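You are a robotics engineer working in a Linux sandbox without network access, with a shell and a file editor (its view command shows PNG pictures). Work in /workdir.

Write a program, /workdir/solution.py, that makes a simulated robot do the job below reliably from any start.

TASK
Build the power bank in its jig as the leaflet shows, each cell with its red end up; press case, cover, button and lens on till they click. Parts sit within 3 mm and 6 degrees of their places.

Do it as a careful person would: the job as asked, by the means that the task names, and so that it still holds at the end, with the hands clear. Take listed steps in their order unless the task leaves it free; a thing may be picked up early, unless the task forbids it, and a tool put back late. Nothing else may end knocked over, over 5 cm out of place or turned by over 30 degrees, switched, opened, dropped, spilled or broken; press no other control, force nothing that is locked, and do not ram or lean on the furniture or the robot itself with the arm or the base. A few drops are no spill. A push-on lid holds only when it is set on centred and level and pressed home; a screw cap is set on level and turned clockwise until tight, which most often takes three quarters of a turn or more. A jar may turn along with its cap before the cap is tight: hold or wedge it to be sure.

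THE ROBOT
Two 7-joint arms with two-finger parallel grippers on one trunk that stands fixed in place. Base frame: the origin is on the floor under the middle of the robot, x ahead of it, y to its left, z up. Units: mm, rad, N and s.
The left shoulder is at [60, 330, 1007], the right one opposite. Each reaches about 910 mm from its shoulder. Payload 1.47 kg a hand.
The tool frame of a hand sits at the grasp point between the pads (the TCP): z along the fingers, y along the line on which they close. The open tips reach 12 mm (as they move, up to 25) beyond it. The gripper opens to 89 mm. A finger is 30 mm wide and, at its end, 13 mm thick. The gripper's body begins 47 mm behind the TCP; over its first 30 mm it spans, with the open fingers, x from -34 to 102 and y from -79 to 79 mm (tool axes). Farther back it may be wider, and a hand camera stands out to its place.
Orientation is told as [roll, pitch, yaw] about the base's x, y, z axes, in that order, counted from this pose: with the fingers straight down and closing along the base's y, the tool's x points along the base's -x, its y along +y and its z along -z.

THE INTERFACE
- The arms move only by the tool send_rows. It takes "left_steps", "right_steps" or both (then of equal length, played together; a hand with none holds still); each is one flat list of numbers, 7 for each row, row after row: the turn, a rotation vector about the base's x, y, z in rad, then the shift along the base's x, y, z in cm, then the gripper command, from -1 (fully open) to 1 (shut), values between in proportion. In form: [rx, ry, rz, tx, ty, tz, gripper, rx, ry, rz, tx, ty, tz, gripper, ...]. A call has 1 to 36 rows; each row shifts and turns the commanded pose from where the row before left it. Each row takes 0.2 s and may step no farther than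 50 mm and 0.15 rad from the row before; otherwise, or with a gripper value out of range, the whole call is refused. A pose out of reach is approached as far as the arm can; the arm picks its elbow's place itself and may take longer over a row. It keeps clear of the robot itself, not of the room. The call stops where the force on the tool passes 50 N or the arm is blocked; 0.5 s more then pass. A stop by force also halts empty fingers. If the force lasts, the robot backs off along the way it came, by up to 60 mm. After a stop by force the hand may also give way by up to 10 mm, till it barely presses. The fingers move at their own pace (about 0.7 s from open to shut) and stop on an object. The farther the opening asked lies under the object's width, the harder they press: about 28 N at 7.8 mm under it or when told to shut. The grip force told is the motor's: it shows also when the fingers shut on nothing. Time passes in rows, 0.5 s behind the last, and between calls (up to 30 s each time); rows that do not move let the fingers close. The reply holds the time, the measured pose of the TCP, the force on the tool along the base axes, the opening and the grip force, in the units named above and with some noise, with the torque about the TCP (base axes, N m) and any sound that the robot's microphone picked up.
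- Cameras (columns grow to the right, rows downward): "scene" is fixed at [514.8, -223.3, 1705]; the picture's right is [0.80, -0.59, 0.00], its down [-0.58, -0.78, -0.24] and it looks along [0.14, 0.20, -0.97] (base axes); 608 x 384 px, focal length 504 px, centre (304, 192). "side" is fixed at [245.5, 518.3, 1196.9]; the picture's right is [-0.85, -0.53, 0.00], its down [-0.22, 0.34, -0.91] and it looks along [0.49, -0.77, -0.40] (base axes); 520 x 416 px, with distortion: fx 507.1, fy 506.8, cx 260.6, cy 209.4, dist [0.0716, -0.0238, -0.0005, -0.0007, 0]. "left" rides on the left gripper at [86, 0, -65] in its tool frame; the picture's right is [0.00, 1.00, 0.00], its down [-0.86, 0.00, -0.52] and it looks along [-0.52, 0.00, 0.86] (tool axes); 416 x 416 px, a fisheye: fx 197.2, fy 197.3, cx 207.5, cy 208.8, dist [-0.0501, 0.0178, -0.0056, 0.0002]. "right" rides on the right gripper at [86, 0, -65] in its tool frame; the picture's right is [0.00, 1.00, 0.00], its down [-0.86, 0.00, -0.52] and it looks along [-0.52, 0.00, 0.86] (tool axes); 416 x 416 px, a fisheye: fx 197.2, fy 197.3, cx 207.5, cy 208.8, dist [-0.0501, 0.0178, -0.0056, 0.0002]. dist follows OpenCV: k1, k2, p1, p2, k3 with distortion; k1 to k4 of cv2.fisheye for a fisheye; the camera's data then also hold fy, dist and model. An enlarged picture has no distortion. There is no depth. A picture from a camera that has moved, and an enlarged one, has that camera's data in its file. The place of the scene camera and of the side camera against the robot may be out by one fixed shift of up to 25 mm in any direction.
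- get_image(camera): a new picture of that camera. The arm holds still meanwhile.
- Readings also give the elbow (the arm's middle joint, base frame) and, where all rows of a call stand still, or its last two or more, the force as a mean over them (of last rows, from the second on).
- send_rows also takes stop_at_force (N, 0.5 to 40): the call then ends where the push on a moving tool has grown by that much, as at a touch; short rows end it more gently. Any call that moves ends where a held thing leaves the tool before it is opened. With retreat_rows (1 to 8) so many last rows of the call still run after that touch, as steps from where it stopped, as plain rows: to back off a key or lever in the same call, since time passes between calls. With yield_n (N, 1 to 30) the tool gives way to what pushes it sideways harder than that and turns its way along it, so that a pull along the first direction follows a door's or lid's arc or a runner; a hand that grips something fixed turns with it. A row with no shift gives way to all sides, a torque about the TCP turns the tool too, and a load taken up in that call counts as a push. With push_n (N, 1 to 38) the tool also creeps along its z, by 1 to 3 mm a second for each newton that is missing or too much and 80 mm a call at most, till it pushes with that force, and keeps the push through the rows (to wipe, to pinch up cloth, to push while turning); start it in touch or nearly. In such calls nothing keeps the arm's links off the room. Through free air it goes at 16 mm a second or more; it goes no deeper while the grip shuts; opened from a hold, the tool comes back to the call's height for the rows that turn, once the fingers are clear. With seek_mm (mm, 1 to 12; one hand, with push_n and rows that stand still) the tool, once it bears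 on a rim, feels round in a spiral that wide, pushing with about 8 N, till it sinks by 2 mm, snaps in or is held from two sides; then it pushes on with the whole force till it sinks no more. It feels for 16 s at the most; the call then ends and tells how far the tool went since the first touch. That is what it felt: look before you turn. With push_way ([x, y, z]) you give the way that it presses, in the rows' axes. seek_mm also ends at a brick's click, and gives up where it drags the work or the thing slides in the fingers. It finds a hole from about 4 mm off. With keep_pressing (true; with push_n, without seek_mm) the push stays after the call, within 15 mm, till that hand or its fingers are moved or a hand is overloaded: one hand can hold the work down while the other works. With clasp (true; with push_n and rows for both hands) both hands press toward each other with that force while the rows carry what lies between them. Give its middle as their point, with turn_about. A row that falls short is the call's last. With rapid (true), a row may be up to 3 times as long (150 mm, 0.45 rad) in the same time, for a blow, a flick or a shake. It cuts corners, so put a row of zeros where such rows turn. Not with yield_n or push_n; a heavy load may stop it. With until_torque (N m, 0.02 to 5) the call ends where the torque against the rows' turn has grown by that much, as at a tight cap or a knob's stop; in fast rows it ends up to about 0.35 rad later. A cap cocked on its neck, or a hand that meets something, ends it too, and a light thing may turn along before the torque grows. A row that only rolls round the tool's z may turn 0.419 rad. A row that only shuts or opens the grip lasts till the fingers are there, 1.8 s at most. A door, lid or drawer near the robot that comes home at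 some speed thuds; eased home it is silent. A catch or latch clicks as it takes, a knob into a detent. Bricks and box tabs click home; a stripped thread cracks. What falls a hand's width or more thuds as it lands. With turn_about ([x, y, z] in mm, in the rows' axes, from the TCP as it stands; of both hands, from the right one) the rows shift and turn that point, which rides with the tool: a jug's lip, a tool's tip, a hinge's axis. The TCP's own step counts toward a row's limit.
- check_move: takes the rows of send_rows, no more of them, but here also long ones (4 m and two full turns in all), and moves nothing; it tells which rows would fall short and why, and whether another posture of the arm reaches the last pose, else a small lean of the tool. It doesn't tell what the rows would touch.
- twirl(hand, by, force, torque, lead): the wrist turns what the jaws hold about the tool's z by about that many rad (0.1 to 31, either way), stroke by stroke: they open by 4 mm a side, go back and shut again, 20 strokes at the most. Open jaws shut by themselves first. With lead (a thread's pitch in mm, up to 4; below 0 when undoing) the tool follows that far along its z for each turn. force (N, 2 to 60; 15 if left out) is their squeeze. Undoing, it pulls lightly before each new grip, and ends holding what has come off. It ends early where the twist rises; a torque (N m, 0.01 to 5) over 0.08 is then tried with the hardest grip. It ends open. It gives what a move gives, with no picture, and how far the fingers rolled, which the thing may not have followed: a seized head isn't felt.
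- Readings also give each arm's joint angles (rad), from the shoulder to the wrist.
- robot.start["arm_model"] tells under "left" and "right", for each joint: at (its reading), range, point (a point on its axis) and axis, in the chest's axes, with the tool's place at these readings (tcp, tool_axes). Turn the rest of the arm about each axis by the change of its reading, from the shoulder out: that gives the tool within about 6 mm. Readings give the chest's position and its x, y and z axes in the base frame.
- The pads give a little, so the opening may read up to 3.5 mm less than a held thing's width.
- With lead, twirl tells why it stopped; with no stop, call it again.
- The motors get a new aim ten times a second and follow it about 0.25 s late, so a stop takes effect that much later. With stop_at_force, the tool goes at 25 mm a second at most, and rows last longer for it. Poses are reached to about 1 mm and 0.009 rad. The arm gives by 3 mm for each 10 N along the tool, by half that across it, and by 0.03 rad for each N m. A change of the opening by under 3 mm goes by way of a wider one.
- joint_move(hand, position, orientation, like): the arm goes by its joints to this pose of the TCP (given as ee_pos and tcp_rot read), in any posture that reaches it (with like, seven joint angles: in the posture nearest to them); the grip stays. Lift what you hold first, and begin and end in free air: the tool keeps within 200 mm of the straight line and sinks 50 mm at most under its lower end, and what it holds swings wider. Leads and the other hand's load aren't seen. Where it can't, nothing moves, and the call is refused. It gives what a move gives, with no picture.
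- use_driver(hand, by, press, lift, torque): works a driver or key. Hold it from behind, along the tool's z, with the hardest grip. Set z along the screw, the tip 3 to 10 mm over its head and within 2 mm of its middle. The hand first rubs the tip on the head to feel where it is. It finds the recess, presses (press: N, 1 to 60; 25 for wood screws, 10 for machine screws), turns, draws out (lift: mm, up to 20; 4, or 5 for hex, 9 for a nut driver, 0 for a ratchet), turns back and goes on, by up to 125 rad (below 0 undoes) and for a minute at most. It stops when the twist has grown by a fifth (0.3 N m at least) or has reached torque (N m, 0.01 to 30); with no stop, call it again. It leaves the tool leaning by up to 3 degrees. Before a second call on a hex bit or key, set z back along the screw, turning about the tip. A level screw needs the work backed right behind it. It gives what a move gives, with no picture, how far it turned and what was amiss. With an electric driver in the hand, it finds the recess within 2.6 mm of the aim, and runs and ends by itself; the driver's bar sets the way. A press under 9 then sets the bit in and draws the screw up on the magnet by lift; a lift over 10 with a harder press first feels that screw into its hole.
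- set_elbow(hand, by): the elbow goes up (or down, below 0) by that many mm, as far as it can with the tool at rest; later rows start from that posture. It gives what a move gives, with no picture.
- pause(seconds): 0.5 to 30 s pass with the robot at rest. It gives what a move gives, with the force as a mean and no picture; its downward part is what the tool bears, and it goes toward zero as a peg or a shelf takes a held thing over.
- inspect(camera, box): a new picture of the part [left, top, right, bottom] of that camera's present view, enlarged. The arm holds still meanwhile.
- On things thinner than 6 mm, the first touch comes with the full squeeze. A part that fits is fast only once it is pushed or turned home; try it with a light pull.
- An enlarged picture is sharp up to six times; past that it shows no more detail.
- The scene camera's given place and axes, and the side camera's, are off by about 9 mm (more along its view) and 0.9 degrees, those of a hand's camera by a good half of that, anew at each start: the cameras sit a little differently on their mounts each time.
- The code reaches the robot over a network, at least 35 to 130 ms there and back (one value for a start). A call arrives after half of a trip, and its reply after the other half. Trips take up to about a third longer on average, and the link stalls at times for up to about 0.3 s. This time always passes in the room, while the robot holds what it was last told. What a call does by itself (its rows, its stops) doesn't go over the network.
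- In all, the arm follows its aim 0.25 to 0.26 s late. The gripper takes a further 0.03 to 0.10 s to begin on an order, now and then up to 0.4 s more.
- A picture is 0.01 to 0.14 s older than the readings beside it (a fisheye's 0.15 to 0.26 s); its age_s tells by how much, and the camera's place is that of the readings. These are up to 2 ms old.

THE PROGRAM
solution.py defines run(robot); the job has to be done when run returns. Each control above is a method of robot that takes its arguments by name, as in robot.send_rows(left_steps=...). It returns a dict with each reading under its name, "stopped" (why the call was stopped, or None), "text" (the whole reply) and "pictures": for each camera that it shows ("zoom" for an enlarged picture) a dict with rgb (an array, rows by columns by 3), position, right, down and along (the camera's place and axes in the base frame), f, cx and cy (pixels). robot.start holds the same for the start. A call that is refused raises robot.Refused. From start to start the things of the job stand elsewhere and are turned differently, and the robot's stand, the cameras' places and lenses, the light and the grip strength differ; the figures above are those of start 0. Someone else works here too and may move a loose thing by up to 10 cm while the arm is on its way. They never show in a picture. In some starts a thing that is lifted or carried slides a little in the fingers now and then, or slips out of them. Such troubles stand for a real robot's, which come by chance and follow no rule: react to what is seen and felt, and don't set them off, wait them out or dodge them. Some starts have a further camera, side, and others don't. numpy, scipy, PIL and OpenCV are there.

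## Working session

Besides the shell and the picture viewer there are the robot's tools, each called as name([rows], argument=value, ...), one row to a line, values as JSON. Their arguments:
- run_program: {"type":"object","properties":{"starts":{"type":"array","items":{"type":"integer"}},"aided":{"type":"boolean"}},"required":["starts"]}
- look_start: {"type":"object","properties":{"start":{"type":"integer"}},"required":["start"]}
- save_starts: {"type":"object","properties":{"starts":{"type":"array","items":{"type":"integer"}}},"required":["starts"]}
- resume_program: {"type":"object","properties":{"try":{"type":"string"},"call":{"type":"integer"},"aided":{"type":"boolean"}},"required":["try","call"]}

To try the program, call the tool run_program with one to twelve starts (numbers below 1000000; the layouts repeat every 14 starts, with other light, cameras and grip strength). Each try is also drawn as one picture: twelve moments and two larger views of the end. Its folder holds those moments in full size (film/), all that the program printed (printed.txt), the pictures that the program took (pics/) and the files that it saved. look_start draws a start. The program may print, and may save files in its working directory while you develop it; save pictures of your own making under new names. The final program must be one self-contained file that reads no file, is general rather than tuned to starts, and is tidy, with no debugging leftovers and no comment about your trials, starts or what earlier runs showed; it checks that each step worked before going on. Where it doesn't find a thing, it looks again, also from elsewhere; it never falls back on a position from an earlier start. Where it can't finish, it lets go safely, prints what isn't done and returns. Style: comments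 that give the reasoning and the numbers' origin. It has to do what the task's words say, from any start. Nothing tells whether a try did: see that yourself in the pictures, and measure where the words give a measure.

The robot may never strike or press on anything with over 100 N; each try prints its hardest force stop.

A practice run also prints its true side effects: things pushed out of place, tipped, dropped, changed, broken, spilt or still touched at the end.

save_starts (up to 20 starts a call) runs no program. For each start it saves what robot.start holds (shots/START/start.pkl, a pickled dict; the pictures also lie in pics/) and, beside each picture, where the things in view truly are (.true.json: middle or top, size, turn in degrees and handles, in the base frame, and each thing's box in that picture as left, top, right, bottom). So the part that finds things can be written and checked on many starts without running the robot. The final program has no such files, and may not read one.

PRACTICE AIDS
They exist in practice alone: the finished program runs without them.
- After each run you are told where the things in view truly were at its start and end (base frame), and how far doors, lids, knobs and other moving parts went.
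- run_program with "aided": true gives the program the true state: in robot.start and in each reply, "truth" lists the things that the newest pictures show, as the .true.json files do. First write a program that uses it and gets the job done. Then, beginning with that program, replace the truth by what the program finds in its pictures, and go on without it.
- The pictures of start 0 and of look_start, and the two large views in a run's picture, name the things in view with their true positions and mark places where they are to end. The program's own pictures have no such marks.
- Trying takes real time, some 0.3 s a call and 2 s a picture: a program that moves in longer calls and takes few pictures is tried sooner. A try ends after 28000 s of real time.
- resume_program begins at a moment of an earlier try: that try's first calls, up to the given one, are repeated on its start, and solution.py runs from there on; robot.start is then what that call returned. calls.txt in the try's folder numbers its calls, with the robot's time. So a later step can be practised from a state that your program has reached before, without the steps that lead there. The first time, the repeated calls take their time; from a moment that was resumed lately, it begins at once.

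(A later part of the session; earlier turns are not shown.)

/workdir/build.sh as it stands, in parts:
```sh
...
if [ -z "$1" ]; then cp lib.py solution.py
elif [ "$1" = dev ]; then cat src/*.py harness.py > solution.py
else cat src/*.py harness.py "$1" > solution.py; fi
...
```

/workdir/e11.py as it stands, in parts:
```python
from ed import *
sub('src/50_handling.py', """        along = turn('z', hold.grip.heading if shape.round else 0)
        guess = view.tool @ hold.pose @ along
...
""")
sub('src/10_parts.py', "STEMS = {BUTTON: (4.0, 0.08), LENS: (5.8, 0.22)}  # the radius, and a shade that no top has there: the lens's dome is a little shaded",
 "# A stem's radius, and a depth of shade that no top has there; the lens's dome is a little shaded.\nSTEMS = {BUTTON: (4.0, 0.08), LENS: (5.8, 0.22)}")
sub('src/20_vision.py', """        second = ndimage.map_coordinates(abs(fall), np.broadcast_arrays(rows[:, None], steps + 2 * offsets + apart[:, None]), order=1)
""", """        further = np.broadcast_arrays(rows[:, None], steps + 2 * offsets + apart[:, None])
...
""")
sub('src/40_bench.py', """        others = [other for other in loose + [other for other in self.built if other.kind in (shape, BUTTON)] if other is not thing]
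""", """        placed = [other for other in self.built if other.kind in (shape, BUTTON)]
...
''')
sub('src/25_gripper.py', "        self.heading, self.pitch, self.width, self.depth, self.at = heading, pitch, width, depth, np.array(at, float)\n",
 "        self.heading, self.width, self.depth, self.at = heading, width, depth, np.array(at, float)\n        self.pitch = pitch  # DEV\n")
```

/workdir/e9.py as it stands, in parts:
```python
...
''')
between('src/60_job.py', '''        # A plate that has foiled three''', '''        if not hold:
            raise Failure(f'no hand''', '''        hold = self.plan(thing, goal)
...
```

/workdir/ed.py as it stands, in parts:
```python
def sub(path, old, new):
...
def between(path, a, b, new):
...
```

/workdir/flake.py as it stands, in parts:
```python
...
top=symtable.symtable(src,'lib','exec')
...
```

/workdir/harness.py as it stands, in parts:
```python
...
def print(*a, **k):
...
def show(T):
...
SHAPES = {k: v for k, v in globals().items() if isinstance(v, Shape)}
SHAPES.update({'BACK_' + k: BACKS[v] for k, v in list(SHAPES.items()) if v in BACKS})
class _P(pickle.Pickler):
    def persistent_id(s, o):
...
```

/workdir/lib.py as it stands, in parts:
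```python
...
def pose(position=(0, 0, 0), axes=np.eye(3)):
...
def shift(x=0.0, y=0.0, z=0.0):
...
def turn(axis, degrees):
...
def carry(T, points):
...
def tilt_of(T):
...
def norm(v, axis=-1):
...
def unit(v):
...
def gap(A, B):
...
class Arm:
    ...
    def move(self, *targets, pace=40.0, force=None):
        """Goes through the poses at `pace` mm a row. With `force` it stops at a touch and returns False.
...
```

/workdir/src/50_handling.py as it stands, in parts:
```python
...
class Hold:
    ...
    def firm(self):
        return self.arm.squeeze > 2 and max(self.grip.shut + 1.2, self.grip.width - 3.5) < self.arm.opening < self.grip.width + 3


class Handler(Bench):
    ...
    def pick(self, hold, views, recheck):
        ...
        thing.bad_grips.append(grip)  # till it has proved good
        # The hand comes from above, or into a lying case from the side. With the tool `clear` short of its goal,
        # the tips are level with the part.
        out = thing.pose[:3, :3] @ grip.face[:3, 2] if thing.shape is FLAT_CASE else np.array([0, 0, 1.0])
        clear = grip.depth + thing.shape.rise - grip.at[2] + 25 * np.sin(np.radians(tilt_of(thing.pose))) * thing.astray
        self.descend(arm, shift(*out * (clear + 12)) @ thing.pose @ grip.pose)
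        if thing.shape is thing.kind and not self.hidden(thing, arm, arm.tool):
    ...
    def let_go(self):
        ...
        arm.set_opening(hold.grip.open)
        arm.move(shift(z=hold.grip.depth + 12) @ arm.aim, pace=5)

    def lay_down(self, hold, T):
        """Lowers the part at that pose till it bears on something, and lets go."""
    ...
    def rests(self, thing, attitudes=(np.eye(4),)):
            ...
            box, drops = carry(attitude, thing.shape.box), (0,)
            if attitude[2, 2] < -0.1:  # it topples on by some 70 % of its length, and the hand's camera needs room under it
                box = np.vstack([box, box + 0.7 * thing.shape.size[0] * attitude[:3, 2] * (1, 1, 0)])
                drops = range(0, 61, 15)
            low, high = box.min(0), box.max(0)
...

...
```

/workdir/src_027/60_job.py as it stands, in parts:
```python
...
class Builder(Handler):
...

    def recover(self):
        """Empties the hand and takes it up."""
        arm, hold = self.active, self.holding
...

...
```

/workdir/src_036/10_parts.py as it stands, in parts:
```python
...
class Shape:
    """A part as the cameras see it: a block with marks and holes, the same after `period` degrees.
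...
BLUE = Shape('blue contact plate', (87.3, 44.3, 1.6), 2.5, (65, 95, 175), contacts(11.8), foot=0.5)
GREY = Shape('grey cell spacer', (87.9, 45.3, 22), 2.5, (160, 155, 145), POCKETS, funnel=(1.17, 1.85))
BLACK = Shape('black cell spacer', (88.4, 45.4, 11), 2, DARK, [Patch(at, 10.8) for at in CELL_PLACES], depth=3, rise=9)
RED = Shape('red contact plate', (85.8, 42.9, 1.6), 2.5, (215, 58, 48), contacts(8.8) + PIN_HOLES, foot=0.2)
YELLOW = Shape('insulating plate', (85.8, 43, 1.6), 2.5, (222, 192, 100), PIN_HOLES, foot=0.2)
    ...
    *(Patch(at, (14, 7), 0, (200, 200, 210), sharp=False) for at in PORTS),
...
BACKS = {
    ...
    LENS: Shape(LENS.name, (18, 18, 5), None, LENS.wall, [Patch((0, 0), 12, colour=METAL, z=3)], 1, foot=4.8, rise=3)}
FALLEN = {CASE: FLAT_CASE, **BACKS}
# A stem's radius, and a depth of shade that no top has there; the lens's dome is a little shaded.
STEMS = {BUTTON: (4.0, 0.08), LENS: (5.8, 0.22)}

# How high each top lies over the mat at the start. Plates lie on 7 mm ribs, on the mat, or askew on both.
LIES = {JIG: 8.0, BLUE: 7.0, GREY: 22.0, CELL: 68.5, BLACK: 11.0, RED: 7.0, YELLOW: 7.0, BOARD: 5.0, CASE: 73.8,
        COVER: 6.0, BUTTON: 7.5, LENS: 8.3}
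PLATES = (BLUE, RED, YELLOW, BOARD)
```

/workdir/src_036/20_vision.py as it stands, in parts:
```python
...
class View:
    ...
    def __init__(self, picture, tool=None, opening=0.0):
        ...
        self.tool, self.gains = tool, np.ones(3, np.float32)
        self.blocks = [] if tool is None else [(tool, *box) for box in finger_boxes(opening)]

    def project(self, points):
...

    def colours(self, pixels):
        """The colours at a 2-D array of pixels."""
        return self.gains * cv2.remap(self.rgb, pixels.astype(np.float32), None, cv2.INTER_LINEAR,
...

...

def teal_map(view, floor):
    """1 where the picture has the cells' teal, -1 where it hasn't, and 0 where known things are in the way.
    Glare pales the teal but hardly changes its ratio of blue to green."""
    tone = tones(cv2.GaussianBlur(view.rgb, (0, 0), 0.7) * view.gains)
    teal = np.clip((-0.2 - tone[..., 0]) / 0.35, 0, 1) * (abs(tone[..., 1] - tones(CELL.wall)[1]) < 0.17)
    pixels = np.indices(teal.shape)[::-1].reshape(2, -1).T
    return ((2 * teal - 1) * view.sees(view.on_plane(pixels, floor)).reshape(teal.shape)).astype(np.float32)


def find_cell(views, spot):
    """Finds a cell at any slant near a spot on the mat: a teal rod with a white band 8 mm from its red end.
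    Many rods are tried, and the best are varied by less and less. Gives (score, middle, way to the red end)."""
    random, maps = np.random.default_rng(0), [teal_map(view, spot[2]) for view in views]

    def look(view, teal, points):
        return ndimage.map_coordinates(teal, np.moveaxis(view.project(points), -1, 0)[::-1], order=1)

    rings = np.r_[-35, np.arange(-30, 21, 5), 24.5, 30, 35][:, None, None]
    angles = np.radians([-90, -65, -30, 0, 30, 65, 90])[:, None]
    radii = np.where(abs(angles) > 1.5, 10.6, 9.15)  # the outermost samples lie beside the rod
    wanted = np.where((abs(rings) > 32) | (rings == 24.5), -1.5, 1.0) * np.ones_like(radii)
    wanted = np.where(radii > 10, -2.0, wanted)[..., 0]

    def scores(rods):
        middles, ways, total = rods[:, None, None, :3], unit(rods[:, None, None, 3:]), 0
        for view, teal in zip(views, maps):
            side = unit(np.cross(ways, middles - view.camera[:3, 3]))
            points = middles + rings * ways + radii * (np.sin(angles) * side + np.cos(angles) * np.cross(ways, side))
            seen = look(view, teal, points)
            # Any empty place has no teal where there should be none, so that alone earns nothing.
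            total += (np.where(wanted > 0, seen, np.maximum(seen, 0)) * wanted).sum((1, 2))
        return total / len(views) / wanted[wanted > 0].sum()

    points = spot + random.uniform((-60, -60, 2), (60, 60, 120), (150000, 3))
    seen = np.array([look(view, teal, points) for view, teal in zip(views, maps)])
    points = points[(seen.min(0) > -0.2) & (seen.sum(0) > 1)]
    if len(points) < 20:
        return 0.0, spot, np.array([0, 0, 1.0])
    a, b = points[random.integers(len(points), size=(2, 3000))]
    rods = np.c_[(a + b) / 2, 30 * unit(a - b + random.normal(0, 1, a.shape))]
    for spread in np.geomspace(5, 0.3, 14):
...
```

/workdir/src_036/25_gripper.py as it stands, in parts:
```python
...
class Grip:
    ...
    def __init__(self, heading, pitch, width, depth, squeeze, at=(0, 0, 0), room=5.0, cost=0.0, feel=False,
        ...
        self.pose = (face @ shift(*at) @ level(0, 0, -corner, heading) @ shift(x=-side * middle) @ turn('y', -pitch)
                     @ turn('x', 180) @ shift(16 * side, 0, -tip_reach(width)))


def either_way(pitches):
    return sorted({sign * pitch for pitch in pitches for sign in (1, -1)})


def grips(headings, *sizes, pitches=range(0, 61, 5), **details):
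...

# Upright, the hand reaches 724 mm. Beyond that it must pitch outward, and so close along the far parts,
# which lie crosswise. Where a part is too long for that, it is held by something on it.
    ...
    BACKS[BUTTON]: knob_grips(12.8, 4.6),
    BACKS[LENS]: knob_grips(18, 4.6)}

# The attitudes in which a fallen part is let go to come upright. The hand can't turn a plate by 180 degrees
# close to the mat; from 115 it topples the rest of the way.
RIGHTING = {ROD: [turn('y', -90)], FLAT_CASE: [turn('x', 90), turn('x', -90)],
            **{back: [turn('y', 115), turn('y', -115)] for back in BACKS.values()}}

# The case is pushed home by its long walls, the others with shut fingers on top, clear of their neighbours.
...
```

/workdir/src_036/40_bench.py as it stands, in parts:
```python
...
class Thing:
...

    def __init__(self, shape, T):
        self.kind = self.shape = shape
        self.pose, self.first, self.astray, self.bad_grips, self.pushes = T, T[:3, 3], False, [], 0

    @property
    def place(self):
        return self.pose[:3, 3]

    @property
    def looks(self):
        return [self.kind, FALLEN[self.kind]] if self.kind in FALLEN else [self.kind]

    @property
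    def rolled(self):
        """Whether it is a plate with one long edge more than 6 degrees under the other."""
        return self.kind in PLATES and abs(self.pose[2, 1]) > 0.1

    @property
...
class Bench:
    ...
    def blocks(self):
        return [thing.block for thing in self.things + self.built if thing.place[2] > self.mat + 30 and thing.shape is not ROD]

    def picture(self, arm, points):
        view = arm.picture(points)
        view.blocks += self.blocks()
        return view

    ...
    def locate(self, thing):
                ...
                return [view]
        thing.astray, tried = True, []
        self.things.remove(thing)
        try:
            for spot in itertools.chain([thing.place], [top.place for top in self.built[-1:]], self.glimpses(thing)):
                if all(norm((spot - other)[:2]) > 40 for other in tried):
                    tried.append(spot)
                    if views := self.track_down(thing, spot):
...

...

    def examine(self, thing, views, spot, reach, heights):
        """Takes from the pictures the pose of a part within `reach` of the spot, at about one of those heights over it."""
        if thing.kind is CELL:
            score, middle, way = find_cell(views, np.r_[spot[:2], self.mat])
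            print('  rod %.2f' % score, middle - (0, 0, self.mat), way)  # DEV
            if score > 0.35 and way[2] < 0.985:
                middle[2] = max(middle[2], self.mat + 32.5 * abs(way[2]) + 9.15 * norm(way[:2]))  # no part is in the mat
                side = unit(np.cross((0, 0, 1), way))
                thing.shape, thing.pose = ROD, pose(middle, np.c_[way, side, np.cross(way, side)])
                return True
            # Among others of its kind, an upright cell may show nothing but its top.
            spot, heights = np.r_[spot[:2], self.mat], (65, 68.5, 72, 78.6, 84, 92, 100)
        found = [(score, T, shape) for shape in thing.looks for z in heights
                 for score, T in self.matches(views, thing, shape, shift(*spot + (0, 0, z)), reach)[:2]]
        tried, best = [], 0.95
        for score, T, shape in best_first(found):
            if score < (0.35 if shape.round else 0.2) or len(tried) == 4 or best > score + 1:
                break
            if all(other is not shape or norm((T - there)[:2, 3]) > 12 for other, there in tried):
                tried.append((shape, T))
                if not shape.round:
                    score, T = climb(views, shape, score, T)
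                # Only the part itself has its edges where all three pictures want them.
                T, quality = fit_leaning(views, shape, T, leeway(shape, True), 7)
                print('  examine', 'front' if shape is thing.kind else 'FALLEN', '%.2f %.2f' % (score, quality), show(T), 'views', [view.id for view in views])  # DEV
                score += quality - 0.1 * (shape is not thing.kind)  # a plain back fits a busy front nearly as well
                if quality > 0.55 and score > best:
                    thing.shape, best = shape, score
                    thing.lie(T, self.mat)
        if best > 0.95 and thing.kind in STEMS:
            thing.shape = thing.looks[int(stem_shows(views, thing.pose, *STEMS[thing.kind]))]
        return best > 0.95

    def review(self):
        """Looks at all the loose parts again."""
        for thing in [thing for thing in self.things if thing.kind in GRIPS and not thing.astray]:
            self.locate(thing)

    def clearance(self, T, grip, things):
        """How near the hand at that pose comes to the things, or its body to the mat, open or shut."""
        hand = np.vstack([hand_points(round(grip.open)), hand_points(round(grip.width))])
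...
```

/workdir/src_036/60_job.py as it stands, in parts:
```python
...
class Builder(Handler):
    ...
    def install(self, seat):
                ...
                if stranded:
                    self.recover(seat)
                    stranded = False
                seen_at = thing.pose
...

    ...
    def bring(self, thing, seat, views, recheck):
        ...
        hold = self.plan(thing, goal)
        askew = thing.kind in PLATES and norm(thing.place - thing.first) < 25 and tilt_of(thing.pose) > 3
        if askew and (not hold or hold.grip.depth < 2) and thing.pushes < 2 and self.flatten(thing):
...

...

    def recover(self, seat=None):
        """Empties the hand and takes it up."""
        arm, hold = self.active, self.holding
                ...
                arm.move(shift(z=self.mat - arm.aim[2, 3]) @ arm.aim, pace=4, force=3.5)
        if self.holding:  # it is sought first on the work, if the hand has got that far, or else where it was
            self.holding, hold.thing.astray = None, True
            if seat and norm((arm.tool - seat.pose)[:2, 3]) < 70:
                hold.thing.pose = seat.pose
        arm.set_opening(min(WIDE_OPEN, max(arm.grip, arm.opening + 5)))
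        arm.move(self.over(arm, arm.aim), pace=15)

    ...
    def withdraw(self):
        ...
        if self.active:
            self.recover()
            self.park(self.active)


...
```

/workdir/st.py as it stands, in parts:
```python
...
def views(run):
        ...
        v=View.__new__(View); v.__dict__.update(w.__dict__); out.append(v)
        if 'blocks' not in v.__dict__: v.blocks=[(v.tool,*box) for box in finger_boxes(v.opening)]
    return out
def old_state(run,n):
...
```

View /tmp/a.png

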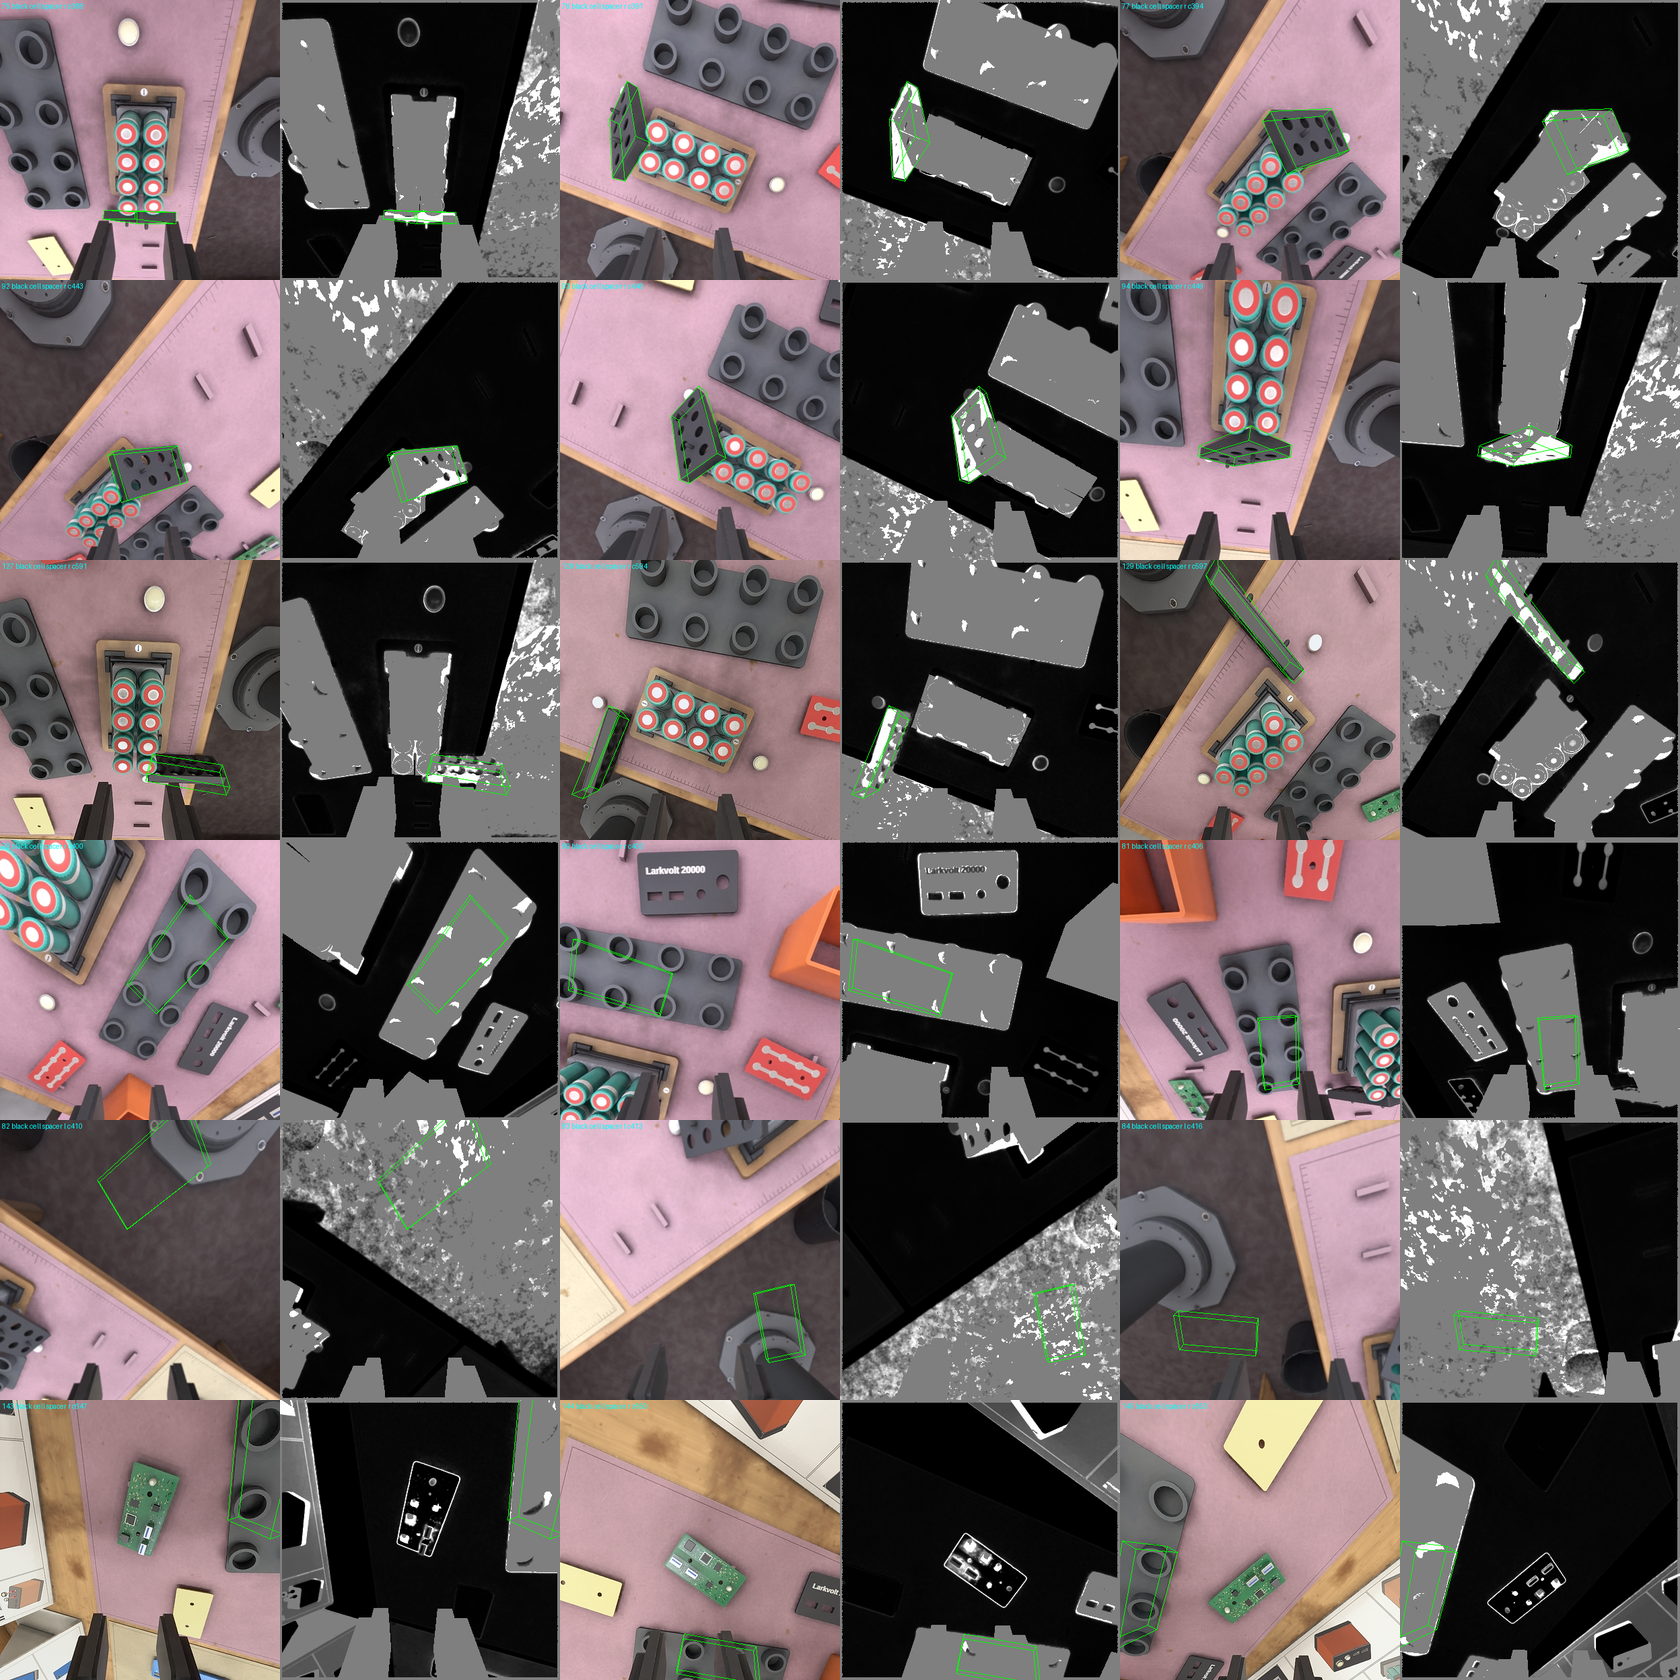

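```bash
cd /workdir; cat > e12.py <<'E'
from ed import *
# ---- parts
sub('src/10_parts.py', "FALLEN = {CASE: FLAT_CASE, **BACKS}\n", """FALLEN = {CASE: FLAT_CASE, **BACKS}
# A part that stands on an edge, or leans steeply, is taken as a plain slab with its frame in its middle.
ON_EDGE = {kind: Shape(kind.name, (*kind.size[:2], thick / 2), 0, kind.colour, rise=thick / 2) for kind, thick in (
    *((kind, kind.height) for kind in (BLUE, GREY, BLACK, RED, YELLOW, BOARD, COVER)), (BUTTON, 8), (LENS, 8))}
""")
# ---- vision
between('src/20_vision.py', "def teal_map(", None, '''def teal_map(view, floor):
    """1 where the picture has the cells' teal, -1 where it hasn't, and 0 where known things are in the way.
    Glare pales the teal but hardly changes its ratio of blue to green."""
    tone = view.tones()
    teal = np.clip((-0.2 - tone[..., 0]) / 0.35, 0, 1) * (abs(tone[..., 1] - tones(CELL.wall)[1]) < 0.17)
    return (2 * teal - 1) * view.sees(view.ground(floor))


def colour_maps(views, kind, floor):
    """Like `teal_map`, for any part's colours. Where the mat's plane has them from all sides they tell nothing:
    the rack, and the floor beyond the bench, are as dark as the black parts."""
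    colours = {kind.colour} | {patch.colour for patch in kind.patches if patch.colour}
    alike = [np.max([likeness(view.tones(), tones(colour), 0.1, 0.6) for colour in colours], axis=0) for view in views]
    maps = []
    for view, own in zip(views, alike):
        ground, sign = view.ground(floor), np.minimum(5 * own - 1, 1)
        bare = np.any([other.sees(ground) & (other.sample(image, ground) < 0.04) for other, image in zip(views, alike)], axis=0)
        maps.append(sign * bare * np.where(sign > 0, in_sight(view.camera[:3, 3], ground, view.fingers), view.sees(ground)))
    return maps


def likely_points(views, maps, spot):
    """Points in the space over the spot that have the wanted colour in the pictures."""
    points = spot + np.random.default_rng(0).uniform((-60, -60, 2), (60, 60, 120), (200000, 3))
    seen = np.array([view.sample(image, points) for view, image in zip(views, maps)])
    return points[(seen.min(0) > -0.2) & (seen.sum(0) > 1)]


def refine(scores, tries, spread, mirror=1):
    """Varies the best of many tries (six numbers each) by less and less, and gives the very best."""
    random = np.random.default_rng(0)
    for size in np.geomspace(spread, 0.3, 16):
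        best = tries[np.argsort(-scores(tries))[:40]]
        tries = np.vstack([best, best * mirror, np.repeat(best, 15, axis=0) + random.normal(0, size, (600, 6))])
    return best[:1]


def find_rod(views, spot):
    """Finds a cell at any slant near a spot on the mat: a teal rod with a white band 8 mm from its red end.
    Gives (score, middle, way to the red end)."""
    random, maps = np.random.default_rng(0), [teal_map(view, spot[2]) for view in views]
    rings = np.r_[-35, np.arange(-30, 21, 5), 24.5, 30, 35][:, None, None]
    angles = np.radians([-90, -65, -30, 0, 30, 65, 90])[:, None]
    radii = np.where(abs(angles) > 1.5, 10.6, 9.15)  # the outermost samples lie beside the rod
    wanted = np.where((abs(rings) > 32) | (rings == 24.5), -1.5, 1.0) * np.ones_like(radii)
    wanted = np.where(radii > 10, -2.0, wanted)[..., 0]

    def scores(rods):
        middles, ways, total = rods[:, None, None, :3], unit(rods[:, None, None, 3:]), 0
        for view, teal in zip(views, maps):
            side = unit(np.cross(ways, middles - view.camera[:3, 3]))
            seen = view.sample(teal, middles + rings * ways + radii * (np.sin(angles) * side + np.cos(angles) * np.cross(ways, side)))
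            # Any empty place has no teal where there should be none, so that alone earns nothing.
            total += (np.where(wanted > 0, seen, np.maximum(seen, 0)) * wanted).sum((1, 2))
        return total / len(views) / wanted[wanted > 0].sum()

    points = likely_points(views, maps, spot)
    if len(points) < 20:
        return 0.0, spot, np.array([0, 0, 1.0])
    a, b = points[random.integers(len(points), size=(2, 3000))]
    best = refine(scores, np.c_[(a + b) / 2, 30 * unit(a - b + random.normal(0, 1, a.shape))], 5, (1, 1, 1, -1, -1, -1))
    return scores(best)[0], best[0, :3], unit(best[0, 3:])


def find_slab(views, kind, spot):
    """Finds a flat part at any slant near a spot on the mat, as the slab whose outline takes in the most of the
    part's colours and the least of others. Gives how much of that outline they fill, and the slab's pose."""
    maps, half = colour_maps(views, kind, spot[2]), ON_EDGE[kind].box.max(0)
    ticks = [(2 * np.arange(count) + 1) / count - 1 for count in np.maximum(half // 3.5, 4)]
    faces = [half * list(itertools.product(*ticks[:axis], (-1, 1), *ticks[axis + 1:])) for axis in range(3)]

    def poses(slabs):
        axes = Rotation.from_rotvec(slabs[:, 3:] / norm(half)).as_matrix()
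        return np.c_[slabs[:, :2], np.maximum(slabs[:, 2], spot[2] + abs(axes[:, 2]) @ half)], axes  # no part is in the mat

    def filled(slabs):
        (middles, axes), total, whole = poses(slabs), 0, 0
        for (view, image), (axis, face) in itertools.product(zip(views, maps), enumerate(faces)):
            area = abs((axes[:, :, axis] * unit(view.camera[:3, 3] - middles)).sum(1)) / half[axis]
            total += area * view.sample(image, middles[:, None] + face @ axes.transpose(0, 2, 1)).mean(1)
            whole += area
        return total, whole

    points = likely_points(views, maps, spot)
    if len(points) < 5:
        return 0.0, shift(*spot)
    tries = np.c_[np.resize(points, (4000, 3)), Rotation.random(4000, random_state=0).as_rotvec() * norm(half)]
    best = refine(lambda slabs: filled(slabs)[0], tries, norm(half) / 5)
    return np.divide(*filled(best))[0], pose(*(part[0] for part in poses(best)))
''')
sub('src/20_vision.py', """        self.blocks = [] if tool is None else [(tool, *box) for box in finger_boxes(opening)]
""", """        self.blocks = self.fingers = [] if tool is None else [(tool, *box) for box in finger_boxes(opening)]
""")
sub('src/20_vision.py', '''    def colours(self, pixels):
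''', '''    def ground(self, z):
        """For each pixel, the point at that height which it looks at."""
        return self.on_plane(np.indices(self.rgb.shape[:2])[::-1].reshape(2, -1).T, z).reshape(self.rgb.shape)

    def tones(self):
        return tones(cv2.GaussianBlur(self.rgb, (0, 0), 0.7) * self.gains)

    def sample(self, image, points):
        """The values at these points of an image made from the picture."""
        return ndimage.map_coordinates(image, np.moveaxis(self.project(points), -1, 0)[::-1], order=1)

    def colours(self, pixels):
''')
sub('src/40_bench.py', "        view.blocks += self.blocks()\n", "        view.blocks = view.fingers + self.blocks()\n")
# ---- gripper
sub('src/25_gripper.py', '''                     @ turn('x', 180) @ shift(16 * side, 0, -tip_reach(width)))
''', '''                     @ turn('x', 180) @ shift(16 * side, 0, -tip_reach(width)))
        self.sideways = abs(face[2, 2]) < 0.1

    def way_out(self, T):
        """The way on which the fingers leave a part at that pose: upward, or else straight off its side."""
        return T[:3, :3] @ self.face[:3, 2] if self.sideways else np.array([0, 0, 1.0])
''')
sub('src/25_gripper.py', '''# Upright, the hand reaches 724 mm.''', '''def edge_grips(slab):
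    """Holds on the two faces of a slab, over any of its edges; with much room, as its pose is known only roughly."""
    found = []
    for yaw in (0, 90, 180, 270):
        reach, out = abs(turn('z', yaw)[:2, :2] @ slab.size[:2]) / 2
        for x in (0, 8 - reach, reach - 8) if reach > 16 else (0,):
            found += grips(ACROSS, 2 * slab.rise, min(12, out), 6, at=(x, 0, 0), room=8, cost=abs(x) / 2,
                           face=turn('z', yaw) @ shift(y=out) @ turn('x', -90), pitches=range(0, 61, 15))
    return found


# Upright, the hand reaches 724 mm.''')
sub('src/25_gripper.py', "    BACKS[LENS]: knob_grips(18, 4.6)}\n", "    BACKS[LENS]: knob_grips(18, 4.6),\n    **{slab: edge_grips(slab) for slab in ON_EDGE.values()}}\n")
sub('src/25_gripper.py', """# close to the mat; from 115 it topples the rest of the way.
""", """# close to the mat; from 115 it topples the rest of the way. Held by an edge, it falls flat from 50.
""")
sub('src/25_gripper.py', """            **{back: [turn('y', 115), turn('y', -115)] for back in BACKS.values()}}
""", """            **{back: [turn('y', 115), turn('y', -115)] for back in BACKS.values()},
            **{slab: [turn('y', 50) @ turn('z', yaw) for yaw in (0, 90, 180, 270)] for slab in ON_EDGE.values()}}
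""")
# ---- bench
sub('src/40_bench.py', """        self.pose, self.first, self.astray, self.bad_grips, self.pushes = T, T[:3, 3], False, [], 0
""", """        self.pose, self.first, self.astray, self.bad_grips, self.pushes = T, T[:3, 3], False, [], 0
        self.lost_at = None  # where the hand was when it missed the part
""")
sub('src/40_bench.py', "        return self.kind in PLATES and abs(self.pose[2, 1]) > 0.1\n", "        return self.plate and abs(self.pose[2, 1]) > 0.1\n")
sub('src/40_bench.py', """    @property
    def rolled(self):
""", """    @property
    def plate(self):
        \"\"\"Whether it is one of the thin plates, and lies on a face.\"\"\"
        return self.kind in PLATES and self.shape in self.looks

    @property
    def rolled(self):
""")
sub('src/60_job.py', "askew = thing.kind in PLATES and", "askew = thing.plate and")
sub('src/40_bench.py', """        return [thing.block for thing in self.things + self.built if thing.place[2] > self.mat + 30 and thing.shape is not ROD]
""", """        tall = [thing for thing in self.things + self.built if thing.place[2] > self.mat + 30]
        return [thing.block for thing in tall if thing.shape not in RIGHTING]
""")
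sub('src/40_bench.py', """        thing.astray, tried = True, []
""", """        spots = [thing.lost_at, thing.place, *(top.place for top in self.built[-1:])]
        thing.astray, thing.lost_at, tried = True, None, []
""")
sub('src/40_bench.py', """            for spot in itertools.chain([thing.place], [top.place for top in self.built[-1:]], self.glimpses(thing)):
                if all(norm((spot - other)[:2]) > 40 for other in tried):
""", """            for spot in itertools.chain(spots, self.glimpses(thing)):
                if spot is not None and all(norm((spot - other)[:2]) > 40 for other in tried):
""")
between('src/40_bench.py', "    def examine(self", "    def review(", '''    def examine(self, thing, views, spot, reach, heights):
        """Takes from the pictures the pose of a part within `reach` of the spot, at about one of those heights over it."""
        foot = np.r_[spot[:2], self.mat]
        if thing.kind is CELL:  # among others of its kind, an upright cell may show nothing but its top
            return self.seen_lying(thing, views, foot) or self.seen_level(thing, views, foot, reach, CELL_TOPS)
        return self.seen_level(thing, views, spot, reach, heights) or self.seen_on_edge(thing, views, foot)

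    def seen_lying(self, cell, views, spot):
        score, middle, way = find_rod(views, spot)
        print('  rod %.2f' % score, middle - (0, 0, self.mat), way)  # DEV
        if score < 0.35 or way[2] > 0.985:
            return False
        middle[2] = max(middle[2], self.mat + 32.5 * abs(way[2]) + 9.15 * norm(way[:2]))  # no part is in the mat
        side = unit(np.cross((0, 0, 1), way))
        cell.shape, cell.pose = ROD, pose(middle, np.c_[way, side, np.cross(way, side)])
        return True

    def seen_level(self, thing, views, spot, reach, heights):
        """Whether the part shows its top or its back, level or up to some 30 degrees askew."""
        found = [(score, T, shape) for shape in thing.looks for z in heights
                 for score, T in self.matches(views, thing, shape, shift(*spot + (0, 0, z)), reach)[:2]]
        tried, best = [], 0.95
        for score, T, shape in best_first(found):
            if score < (0.35 if shape.round else 0.2) or len(tried) == 4 or best > score + 1:
                break
            if all(other is not shape or norm((T - there)[:2, 3]) > 12 for other, there in tried):
                tried.append((shape, T))
                if not shape.round:
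                    score, T = climb(views, shape, score, T)
                # Only the part itself has its edges where all three pictures want them.
                T, quality = fit_leaning(views, shape, T, leeway(shape, True), 7)
                print('  examine', 'front' if shape is thing.kind else 'FALLEN', '%.2f %.2f' % (score, quality), show(T), 'views', [view.id for view in views])  # DEV
                score += quality - 0.1 * (shape is not thing.kind)  # a plain back fits a busy front nearly as well
                if quality > 0.55 and score > best:
                    thing.shape, best = shape, score
                    thing.lie(T, self.mat)
        if best > 0.95 and thing.kind in STEMS:
            thing.shape = thing.looks[int(stem_shows(views, thing.pose, *STEMS[thing.kind]))]
        return best > 0.95

    def seen_on_edge(self, thing, views, spot):
        if thing.kind not in ON_EDGE:
            return False
        share, T = find_slab(views, thing.kind, spot)
        print('  slab %.2f' % share, show(T), 'tilt %.0f' % tilt_of(T), 'views', [view.id for view in views])  # DEV
        # The button, the lens and the grey spacer are alike in colour.
        others = [other for other in self.things + self.built if other.kind in STEMS and gap(other.pose, T) < 12]
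        if share < 0.17 or tilt_of(T) < 30 or others:
            return False
        thing.shape, thing.pose = ON_EDGE[thing.kind], T
        return True

''')
sub('src/10_parts.py', "PLATES = (BLUE, RED, YELLOW, BOARD)\n", "PLATES = (BLUE, RED, YELLOW, BOARD)\nCELL_TOPS = (65, 68.5, 72, 78.6, 84, 92, 100)  # an upright cell may stand on the mat, the rack, the jig or the spacer\n")
# ---- handling
sub('src/50_handling.py', """        return self.arm.squeeze > 2 and max(self.grip.shut + 1.2, self.grip.width - 3.5) < self.arm.opening < self.grip.width + 3
""", """        \"\"\"Whether the opening is the part's width, less the pads' give. It can't tell a plate's thickness from nothing.\"\"\"
        least = max(min(self.grip.shut + 1.2, self.grip.width - 2), self.grip.width - 3.5)
        return self.arm.squeeze > 2 and least < self.arm.opening < self.grip.width + 3
""")
sub('src/50_handling.py', """        # The hand comes from above, or into a lying case from the side. With the tool `clear` short of its goal,
        # the tips are level with the part.
        out = thing.pose[:3, :3] @ grip.face[:3, 2] if thing.shape is FLAT_CASE else np.array([0, 0, 1.0])
        clear = grip.depth + thing.shape.rise - grip.at[2] + 25 * np.sin(np.radians(tilt_of(thing.pose))) * thing.astray
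""", """        # With the tool `clear` short of its goal, the tips are level with the part.
        out, clear = grip.way_out(thing.pose), grip.depth
        if not grip.sideways:
            clear += thing.shape.rise - grip.at[2] + 25 * np.sin(np.radians(tilt_of(thing.pose))) * thing.astray
""")
sub('src/50_handling.py', """        arm.move(shift(z=hold.grip.depth + 12) @ arm.aim, pace=5)

    def lay_down""", """        arm.move(shift(*hold.grip.way_out(thing.pose) * (hold.grip.depth + 12)) @ arm.aim, pace=5)

    def lay_down""")
sub('src/50_handling.py', """            if attitude[2, 2] < -0.1:  # it topples on by some 70 % of its length, and the hand's camera needs room under it
                box = np.vstack([box, box + 0.7 * thing.shape.size[0] * attitude[:3, 2] * (1, 1, 0)])
""", """            if 0.1 < abs(attitude[2, 2]) < 0.9:  # it topples on by up to 70 % of its length, and the hand needs room under it
                box = np.vstack([box, box - 0.7 * thing.shape.size[0] * np.sign(attitude[2, 2]) * attitude[:3, 2] * (1, 1, 0)])
""")
# ---- job
sub('src/60_job.py', "                    self.recover(seat)\n", "                    self.recover()\n")
sub('src/60_job.py', "    def recover(self, seat=None):\n", "    def recover(self):\n")
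sub('src/60_job.py', """        if self.holding:  # it is sought first on the work, if the hand has got that far, or else where it was
            self.holding, hold.thing.astray = None, True
            if seat and norm((arm.tool - seat.pose)[:2, 3]) < 70:
                hold.thing.pose = seat.pose
""", """        if self.holding:
            self.holding, hold.thing.astray, hold.thing.lost_at = None, True, (arm.tool @ hold.pose)[:3, 3]
""")
sub('harness.py', "class _P(pickle.Pickler):", "SHAPES.update({'EDGE_' + k: ON_EDGE[v] for k, v in list(SHAPES.items()) if v in ON_EDGE})\nclass _P(pickle.Pickler):")
sub('st.py', "        if 'blocks' not in v.__dict__: v.blocks=[(v.tool,*box) for box in finger_boxes(v.opening)]\n", "        v.fingers=[(v.tool,*box) for box in finger_boxes(v.opening)]\n        if 'blocks' not in v.__dict__: v.blocks=v.fingers\n")
E
python3 e12.py && ./build.sh && python3 flake.py | grep -v 'unused local'
cat > t43.py <<'E'
from st import *
import time
def draw(vs, kind, T, floor):
    from PIL import Image, ImageDraw
    out = []
    for v, m in zip(vs, colour_maps(vs, kind, floor)):
        for im in (vt.img(v), Image.fromarray((127 + 127 * m).astype(np.uint8)).convert('RGB')):
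            d = ImageDraw.Draw(im); c = ON_EDGE[kind].box; p = v.project(carry(T, c))
            for i, j in itertools.combinations(range(8), 2):
                if np.count_nonzero(c[i] - c[j]) == 1: d.line([*p[i], *p[j]], fill=(0, 255, 0))
            out.append(im)
    return out
def test(cases):
    ims = []
    for run, ids, spot, kind in cases:
        V = views(run); vs = [V[i] for i in ids]; t = time.time()
        s, T = find_slab(vs, kind, np.r_[spot, 737.3])
        print(run, ids, kind.name, '%.2f' % s, show(T), 'tilt %.0f' % tilt_of(T), '%.1fs' % (time.time() - t))
        ims += draw(vs, kind, T, 737.3)
    vt.sheet(ims, 6, size=280)
if __name__ == '__main__':
    test([('35.47', (75, 76, 77), (592, -118), BLACK), ('35.47', (92, 93, 94), (595, -70), BLACK), ('35.49', (127, 128, 129), (592, -118), BLACK), ('35.47', (82,83,84), (500, 0), BLACK)])
E
python3 t43.py; tail -30 runs/034_start40/log.txt | cut -c1-200
```

```text
unused globals {'edge_grips', 'run'}
unused methods ['spectrum', 'scores', 'correlate', 'misses', 'filled']
unused attrs set()
unknown attrs set()
long lines [(576, 134)]
35.47 (75, 76, 77) black cell spacer 0.27 597.21 -49.84 780.05|r143.2 p41.5 y41.9 tilt 53 7.8s
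35.47 (92, 93, 94) black cell spacer 0.26 597.97 -49.64 780.90|r-34.8 p45.0 y46.2 tilt 54 7.4s
35.49 (127, 128, 129) black cell spacer 0.07 590.16 -118.33 797.90|r-146.0 p1.0 y-89.7 tilt 34 7.3s
35.47 (82, 83, 84) black cell spacer 0.05 577.80 -66.00 781.27|r-13.4 p-56.8 y-162.7 tilt 58 7.1s
  closed 12.6 20.6 [-0.7 -0.1  0.2] off [0.76 0.49 0.97]
== 16 button  call 564 t 1084 view 105
  examine FALLEN 0.92 0.52 626.31 39.68 743.51|r-0.0 p0.0 y-0.0 views [105, 106, 107]
  examine front 0.92 0.82 626.32 39.70 743.36|r-0.0 p0.0 y-0.0 views [105, 106, 107]
  examine front 0.92 0.84 626.17 39.48 745.20|r0.0 p0.0 y-0.0 views [108, 109, 110]
  examine FALLEN 0.91 0.55 626.08 39.36 745.62|r0.0 p0.0 y0.0 views [108, 109, 110]
  plan Seat left cost 0.0 w 12.8 depth 4.6 pitch 0 at [0. 0. 0.] tilt 0 626.17 39.48 745.20|r0.0 p0.0 y-0.0 -> 582.13 -130.36 838.18|r0.0 p0.0 y0.0
  closed 13.3 16.7 [ 0.2 -1.3 -0.5] off [ 0.22  0.42 -1.1 ]
  in hand q 0.78 [ 0.01 -0.08 -0.15] [ 0.    0.01 -0.  ] 13.3 16.5
  set (0, 0) release 0.3 at [0.39 0.4  1.14] [-0.5  0.1  3. ] True
  check True [0.98 1.45 0.32] [ 0.01 -0.   -0.  ] z over mat 101.4
   at 583.25 -128.86 838.18|r0.1 p0.0 y0.0 [1.12 1.5  0.  ]
   [call 612 t=1183.2 send_rows] heard: snap {'heard': 'snap'}
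  press 7 [-0.15 -0.34  0.56] [0.  0.4 1.5]
  check True [0.2  0.4  0.14] [-0.  0.  0.] z over mat 101.2
   at 582.33 -130.01 838.18|r-0.0 p0.0 y-0.0 [0.2  0.35 0.  ]
  FLIP plan True right w 18 depth 5.4 pitch 60 at [0. 0. 0.] tilt 60 55 597.23 -198.27 745.38|r-0.0 p0.0 y-0.0 -> 570.34 -295.82 805.24|r-115.0 p-0.0 y30.0
  closed 17.3 17.9 [0.4 0.2 0. ] off [ 0.45  0.62 -0.69]
== 17 lens  call 635 t 1228 view 117
  examine FALLEN 0.83 0.69 566.58 -286.52 745.61|r-0.0 p0.0 y-0.0 views [117, 118, 119]
  examine front 0.75 0.98 566.45 -286.63 743.82|r0.0 p0.0 y0.0 views [117, 118, 119]
  examine FALLEN 0.78 0.79 566.58 -286.79 745.17|r0.0 p0.0 y-0.0 views [120, 121, 122]
  examine front 0.74 0.39 566.54 -286.41 743.24|r-0.0 p0.0 y-0.0 views [120, 121, 122]
  plan Rest right cost 60.0 w 18 depth 4.6 pitch 60 at [0. 0. 0.] tilt 60 566.58 -286.79 745.17|r0.0 p0.0 y-0.0 -> 566.89 -289.85 806.51|r180.0 p65.0 y120.0
  closed 18.2 25.6 [-0.1  0.1  0.1] off [-0.46 -0.6   0.53]
  examine FALLEN 0.48 0.35 575.21 -310.52 745.91|r0.0 p0.0 y-0.0 views [123, 124, 125]
  examine front 0.48 0.56 574.94 -310.73 747.45|r0.0 p0.0 y0.0 views [123, 124, 125]
  examine front 0.42 0.28 574.37 -309.07 748.69|r-0.0 p0.0 y0.0 views [126, 127, 128]
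  examine FALLEN 0.41 0.11 574.22 -310.53 748.41|r0.0 p0.0 y-0.0 views [126, 127, 128]
Stopped: the lens was not found. Not done: lens.
```

```bash
cd /workdir; cat > t44.py <<'E'
from t43 import *
test([('35.47', (75, 76, 77), (592, -118), BLACK), ('35.49', (127, 128, 129), (592, -118), BLACK),('35.49', (127, 128, 129), (560, -70), BLACK), ('34.40', (123,124,125), (570, -295), LENS), ('34.40', (126,127,128), (575, -310), LENS)])
E
python3 t44.py
```

```text
35.47 (75, 76, 77) black cell spacer 0.27 597.21 -49.84 780.05|r143.2 p41.5 y41.9 tilt 53 7.9s
35.49 (127, 128, 129) black cell spacer 0.07 590.16 -118.33 797.90|r-146.0 p1.0 y-89.7 tilt 34 7.3s
35.49 (127, 128, 129) black cell spacer 0.19 530.27 -43.74 760.96|r98.3 p0.5 y1.1 tilt 82 7.3s
34.40 (123, 124, 125) lens -0.07 573.75 -311.28 747.79|r-84.6 p7.7 y-170.2 tilt 85 8.6s
34.40 (126, 127, 128) lens -0.02 575.30 -310.30 746.73|r-96.6 p-0.2 y20.7 tilt 83 8.2s
```

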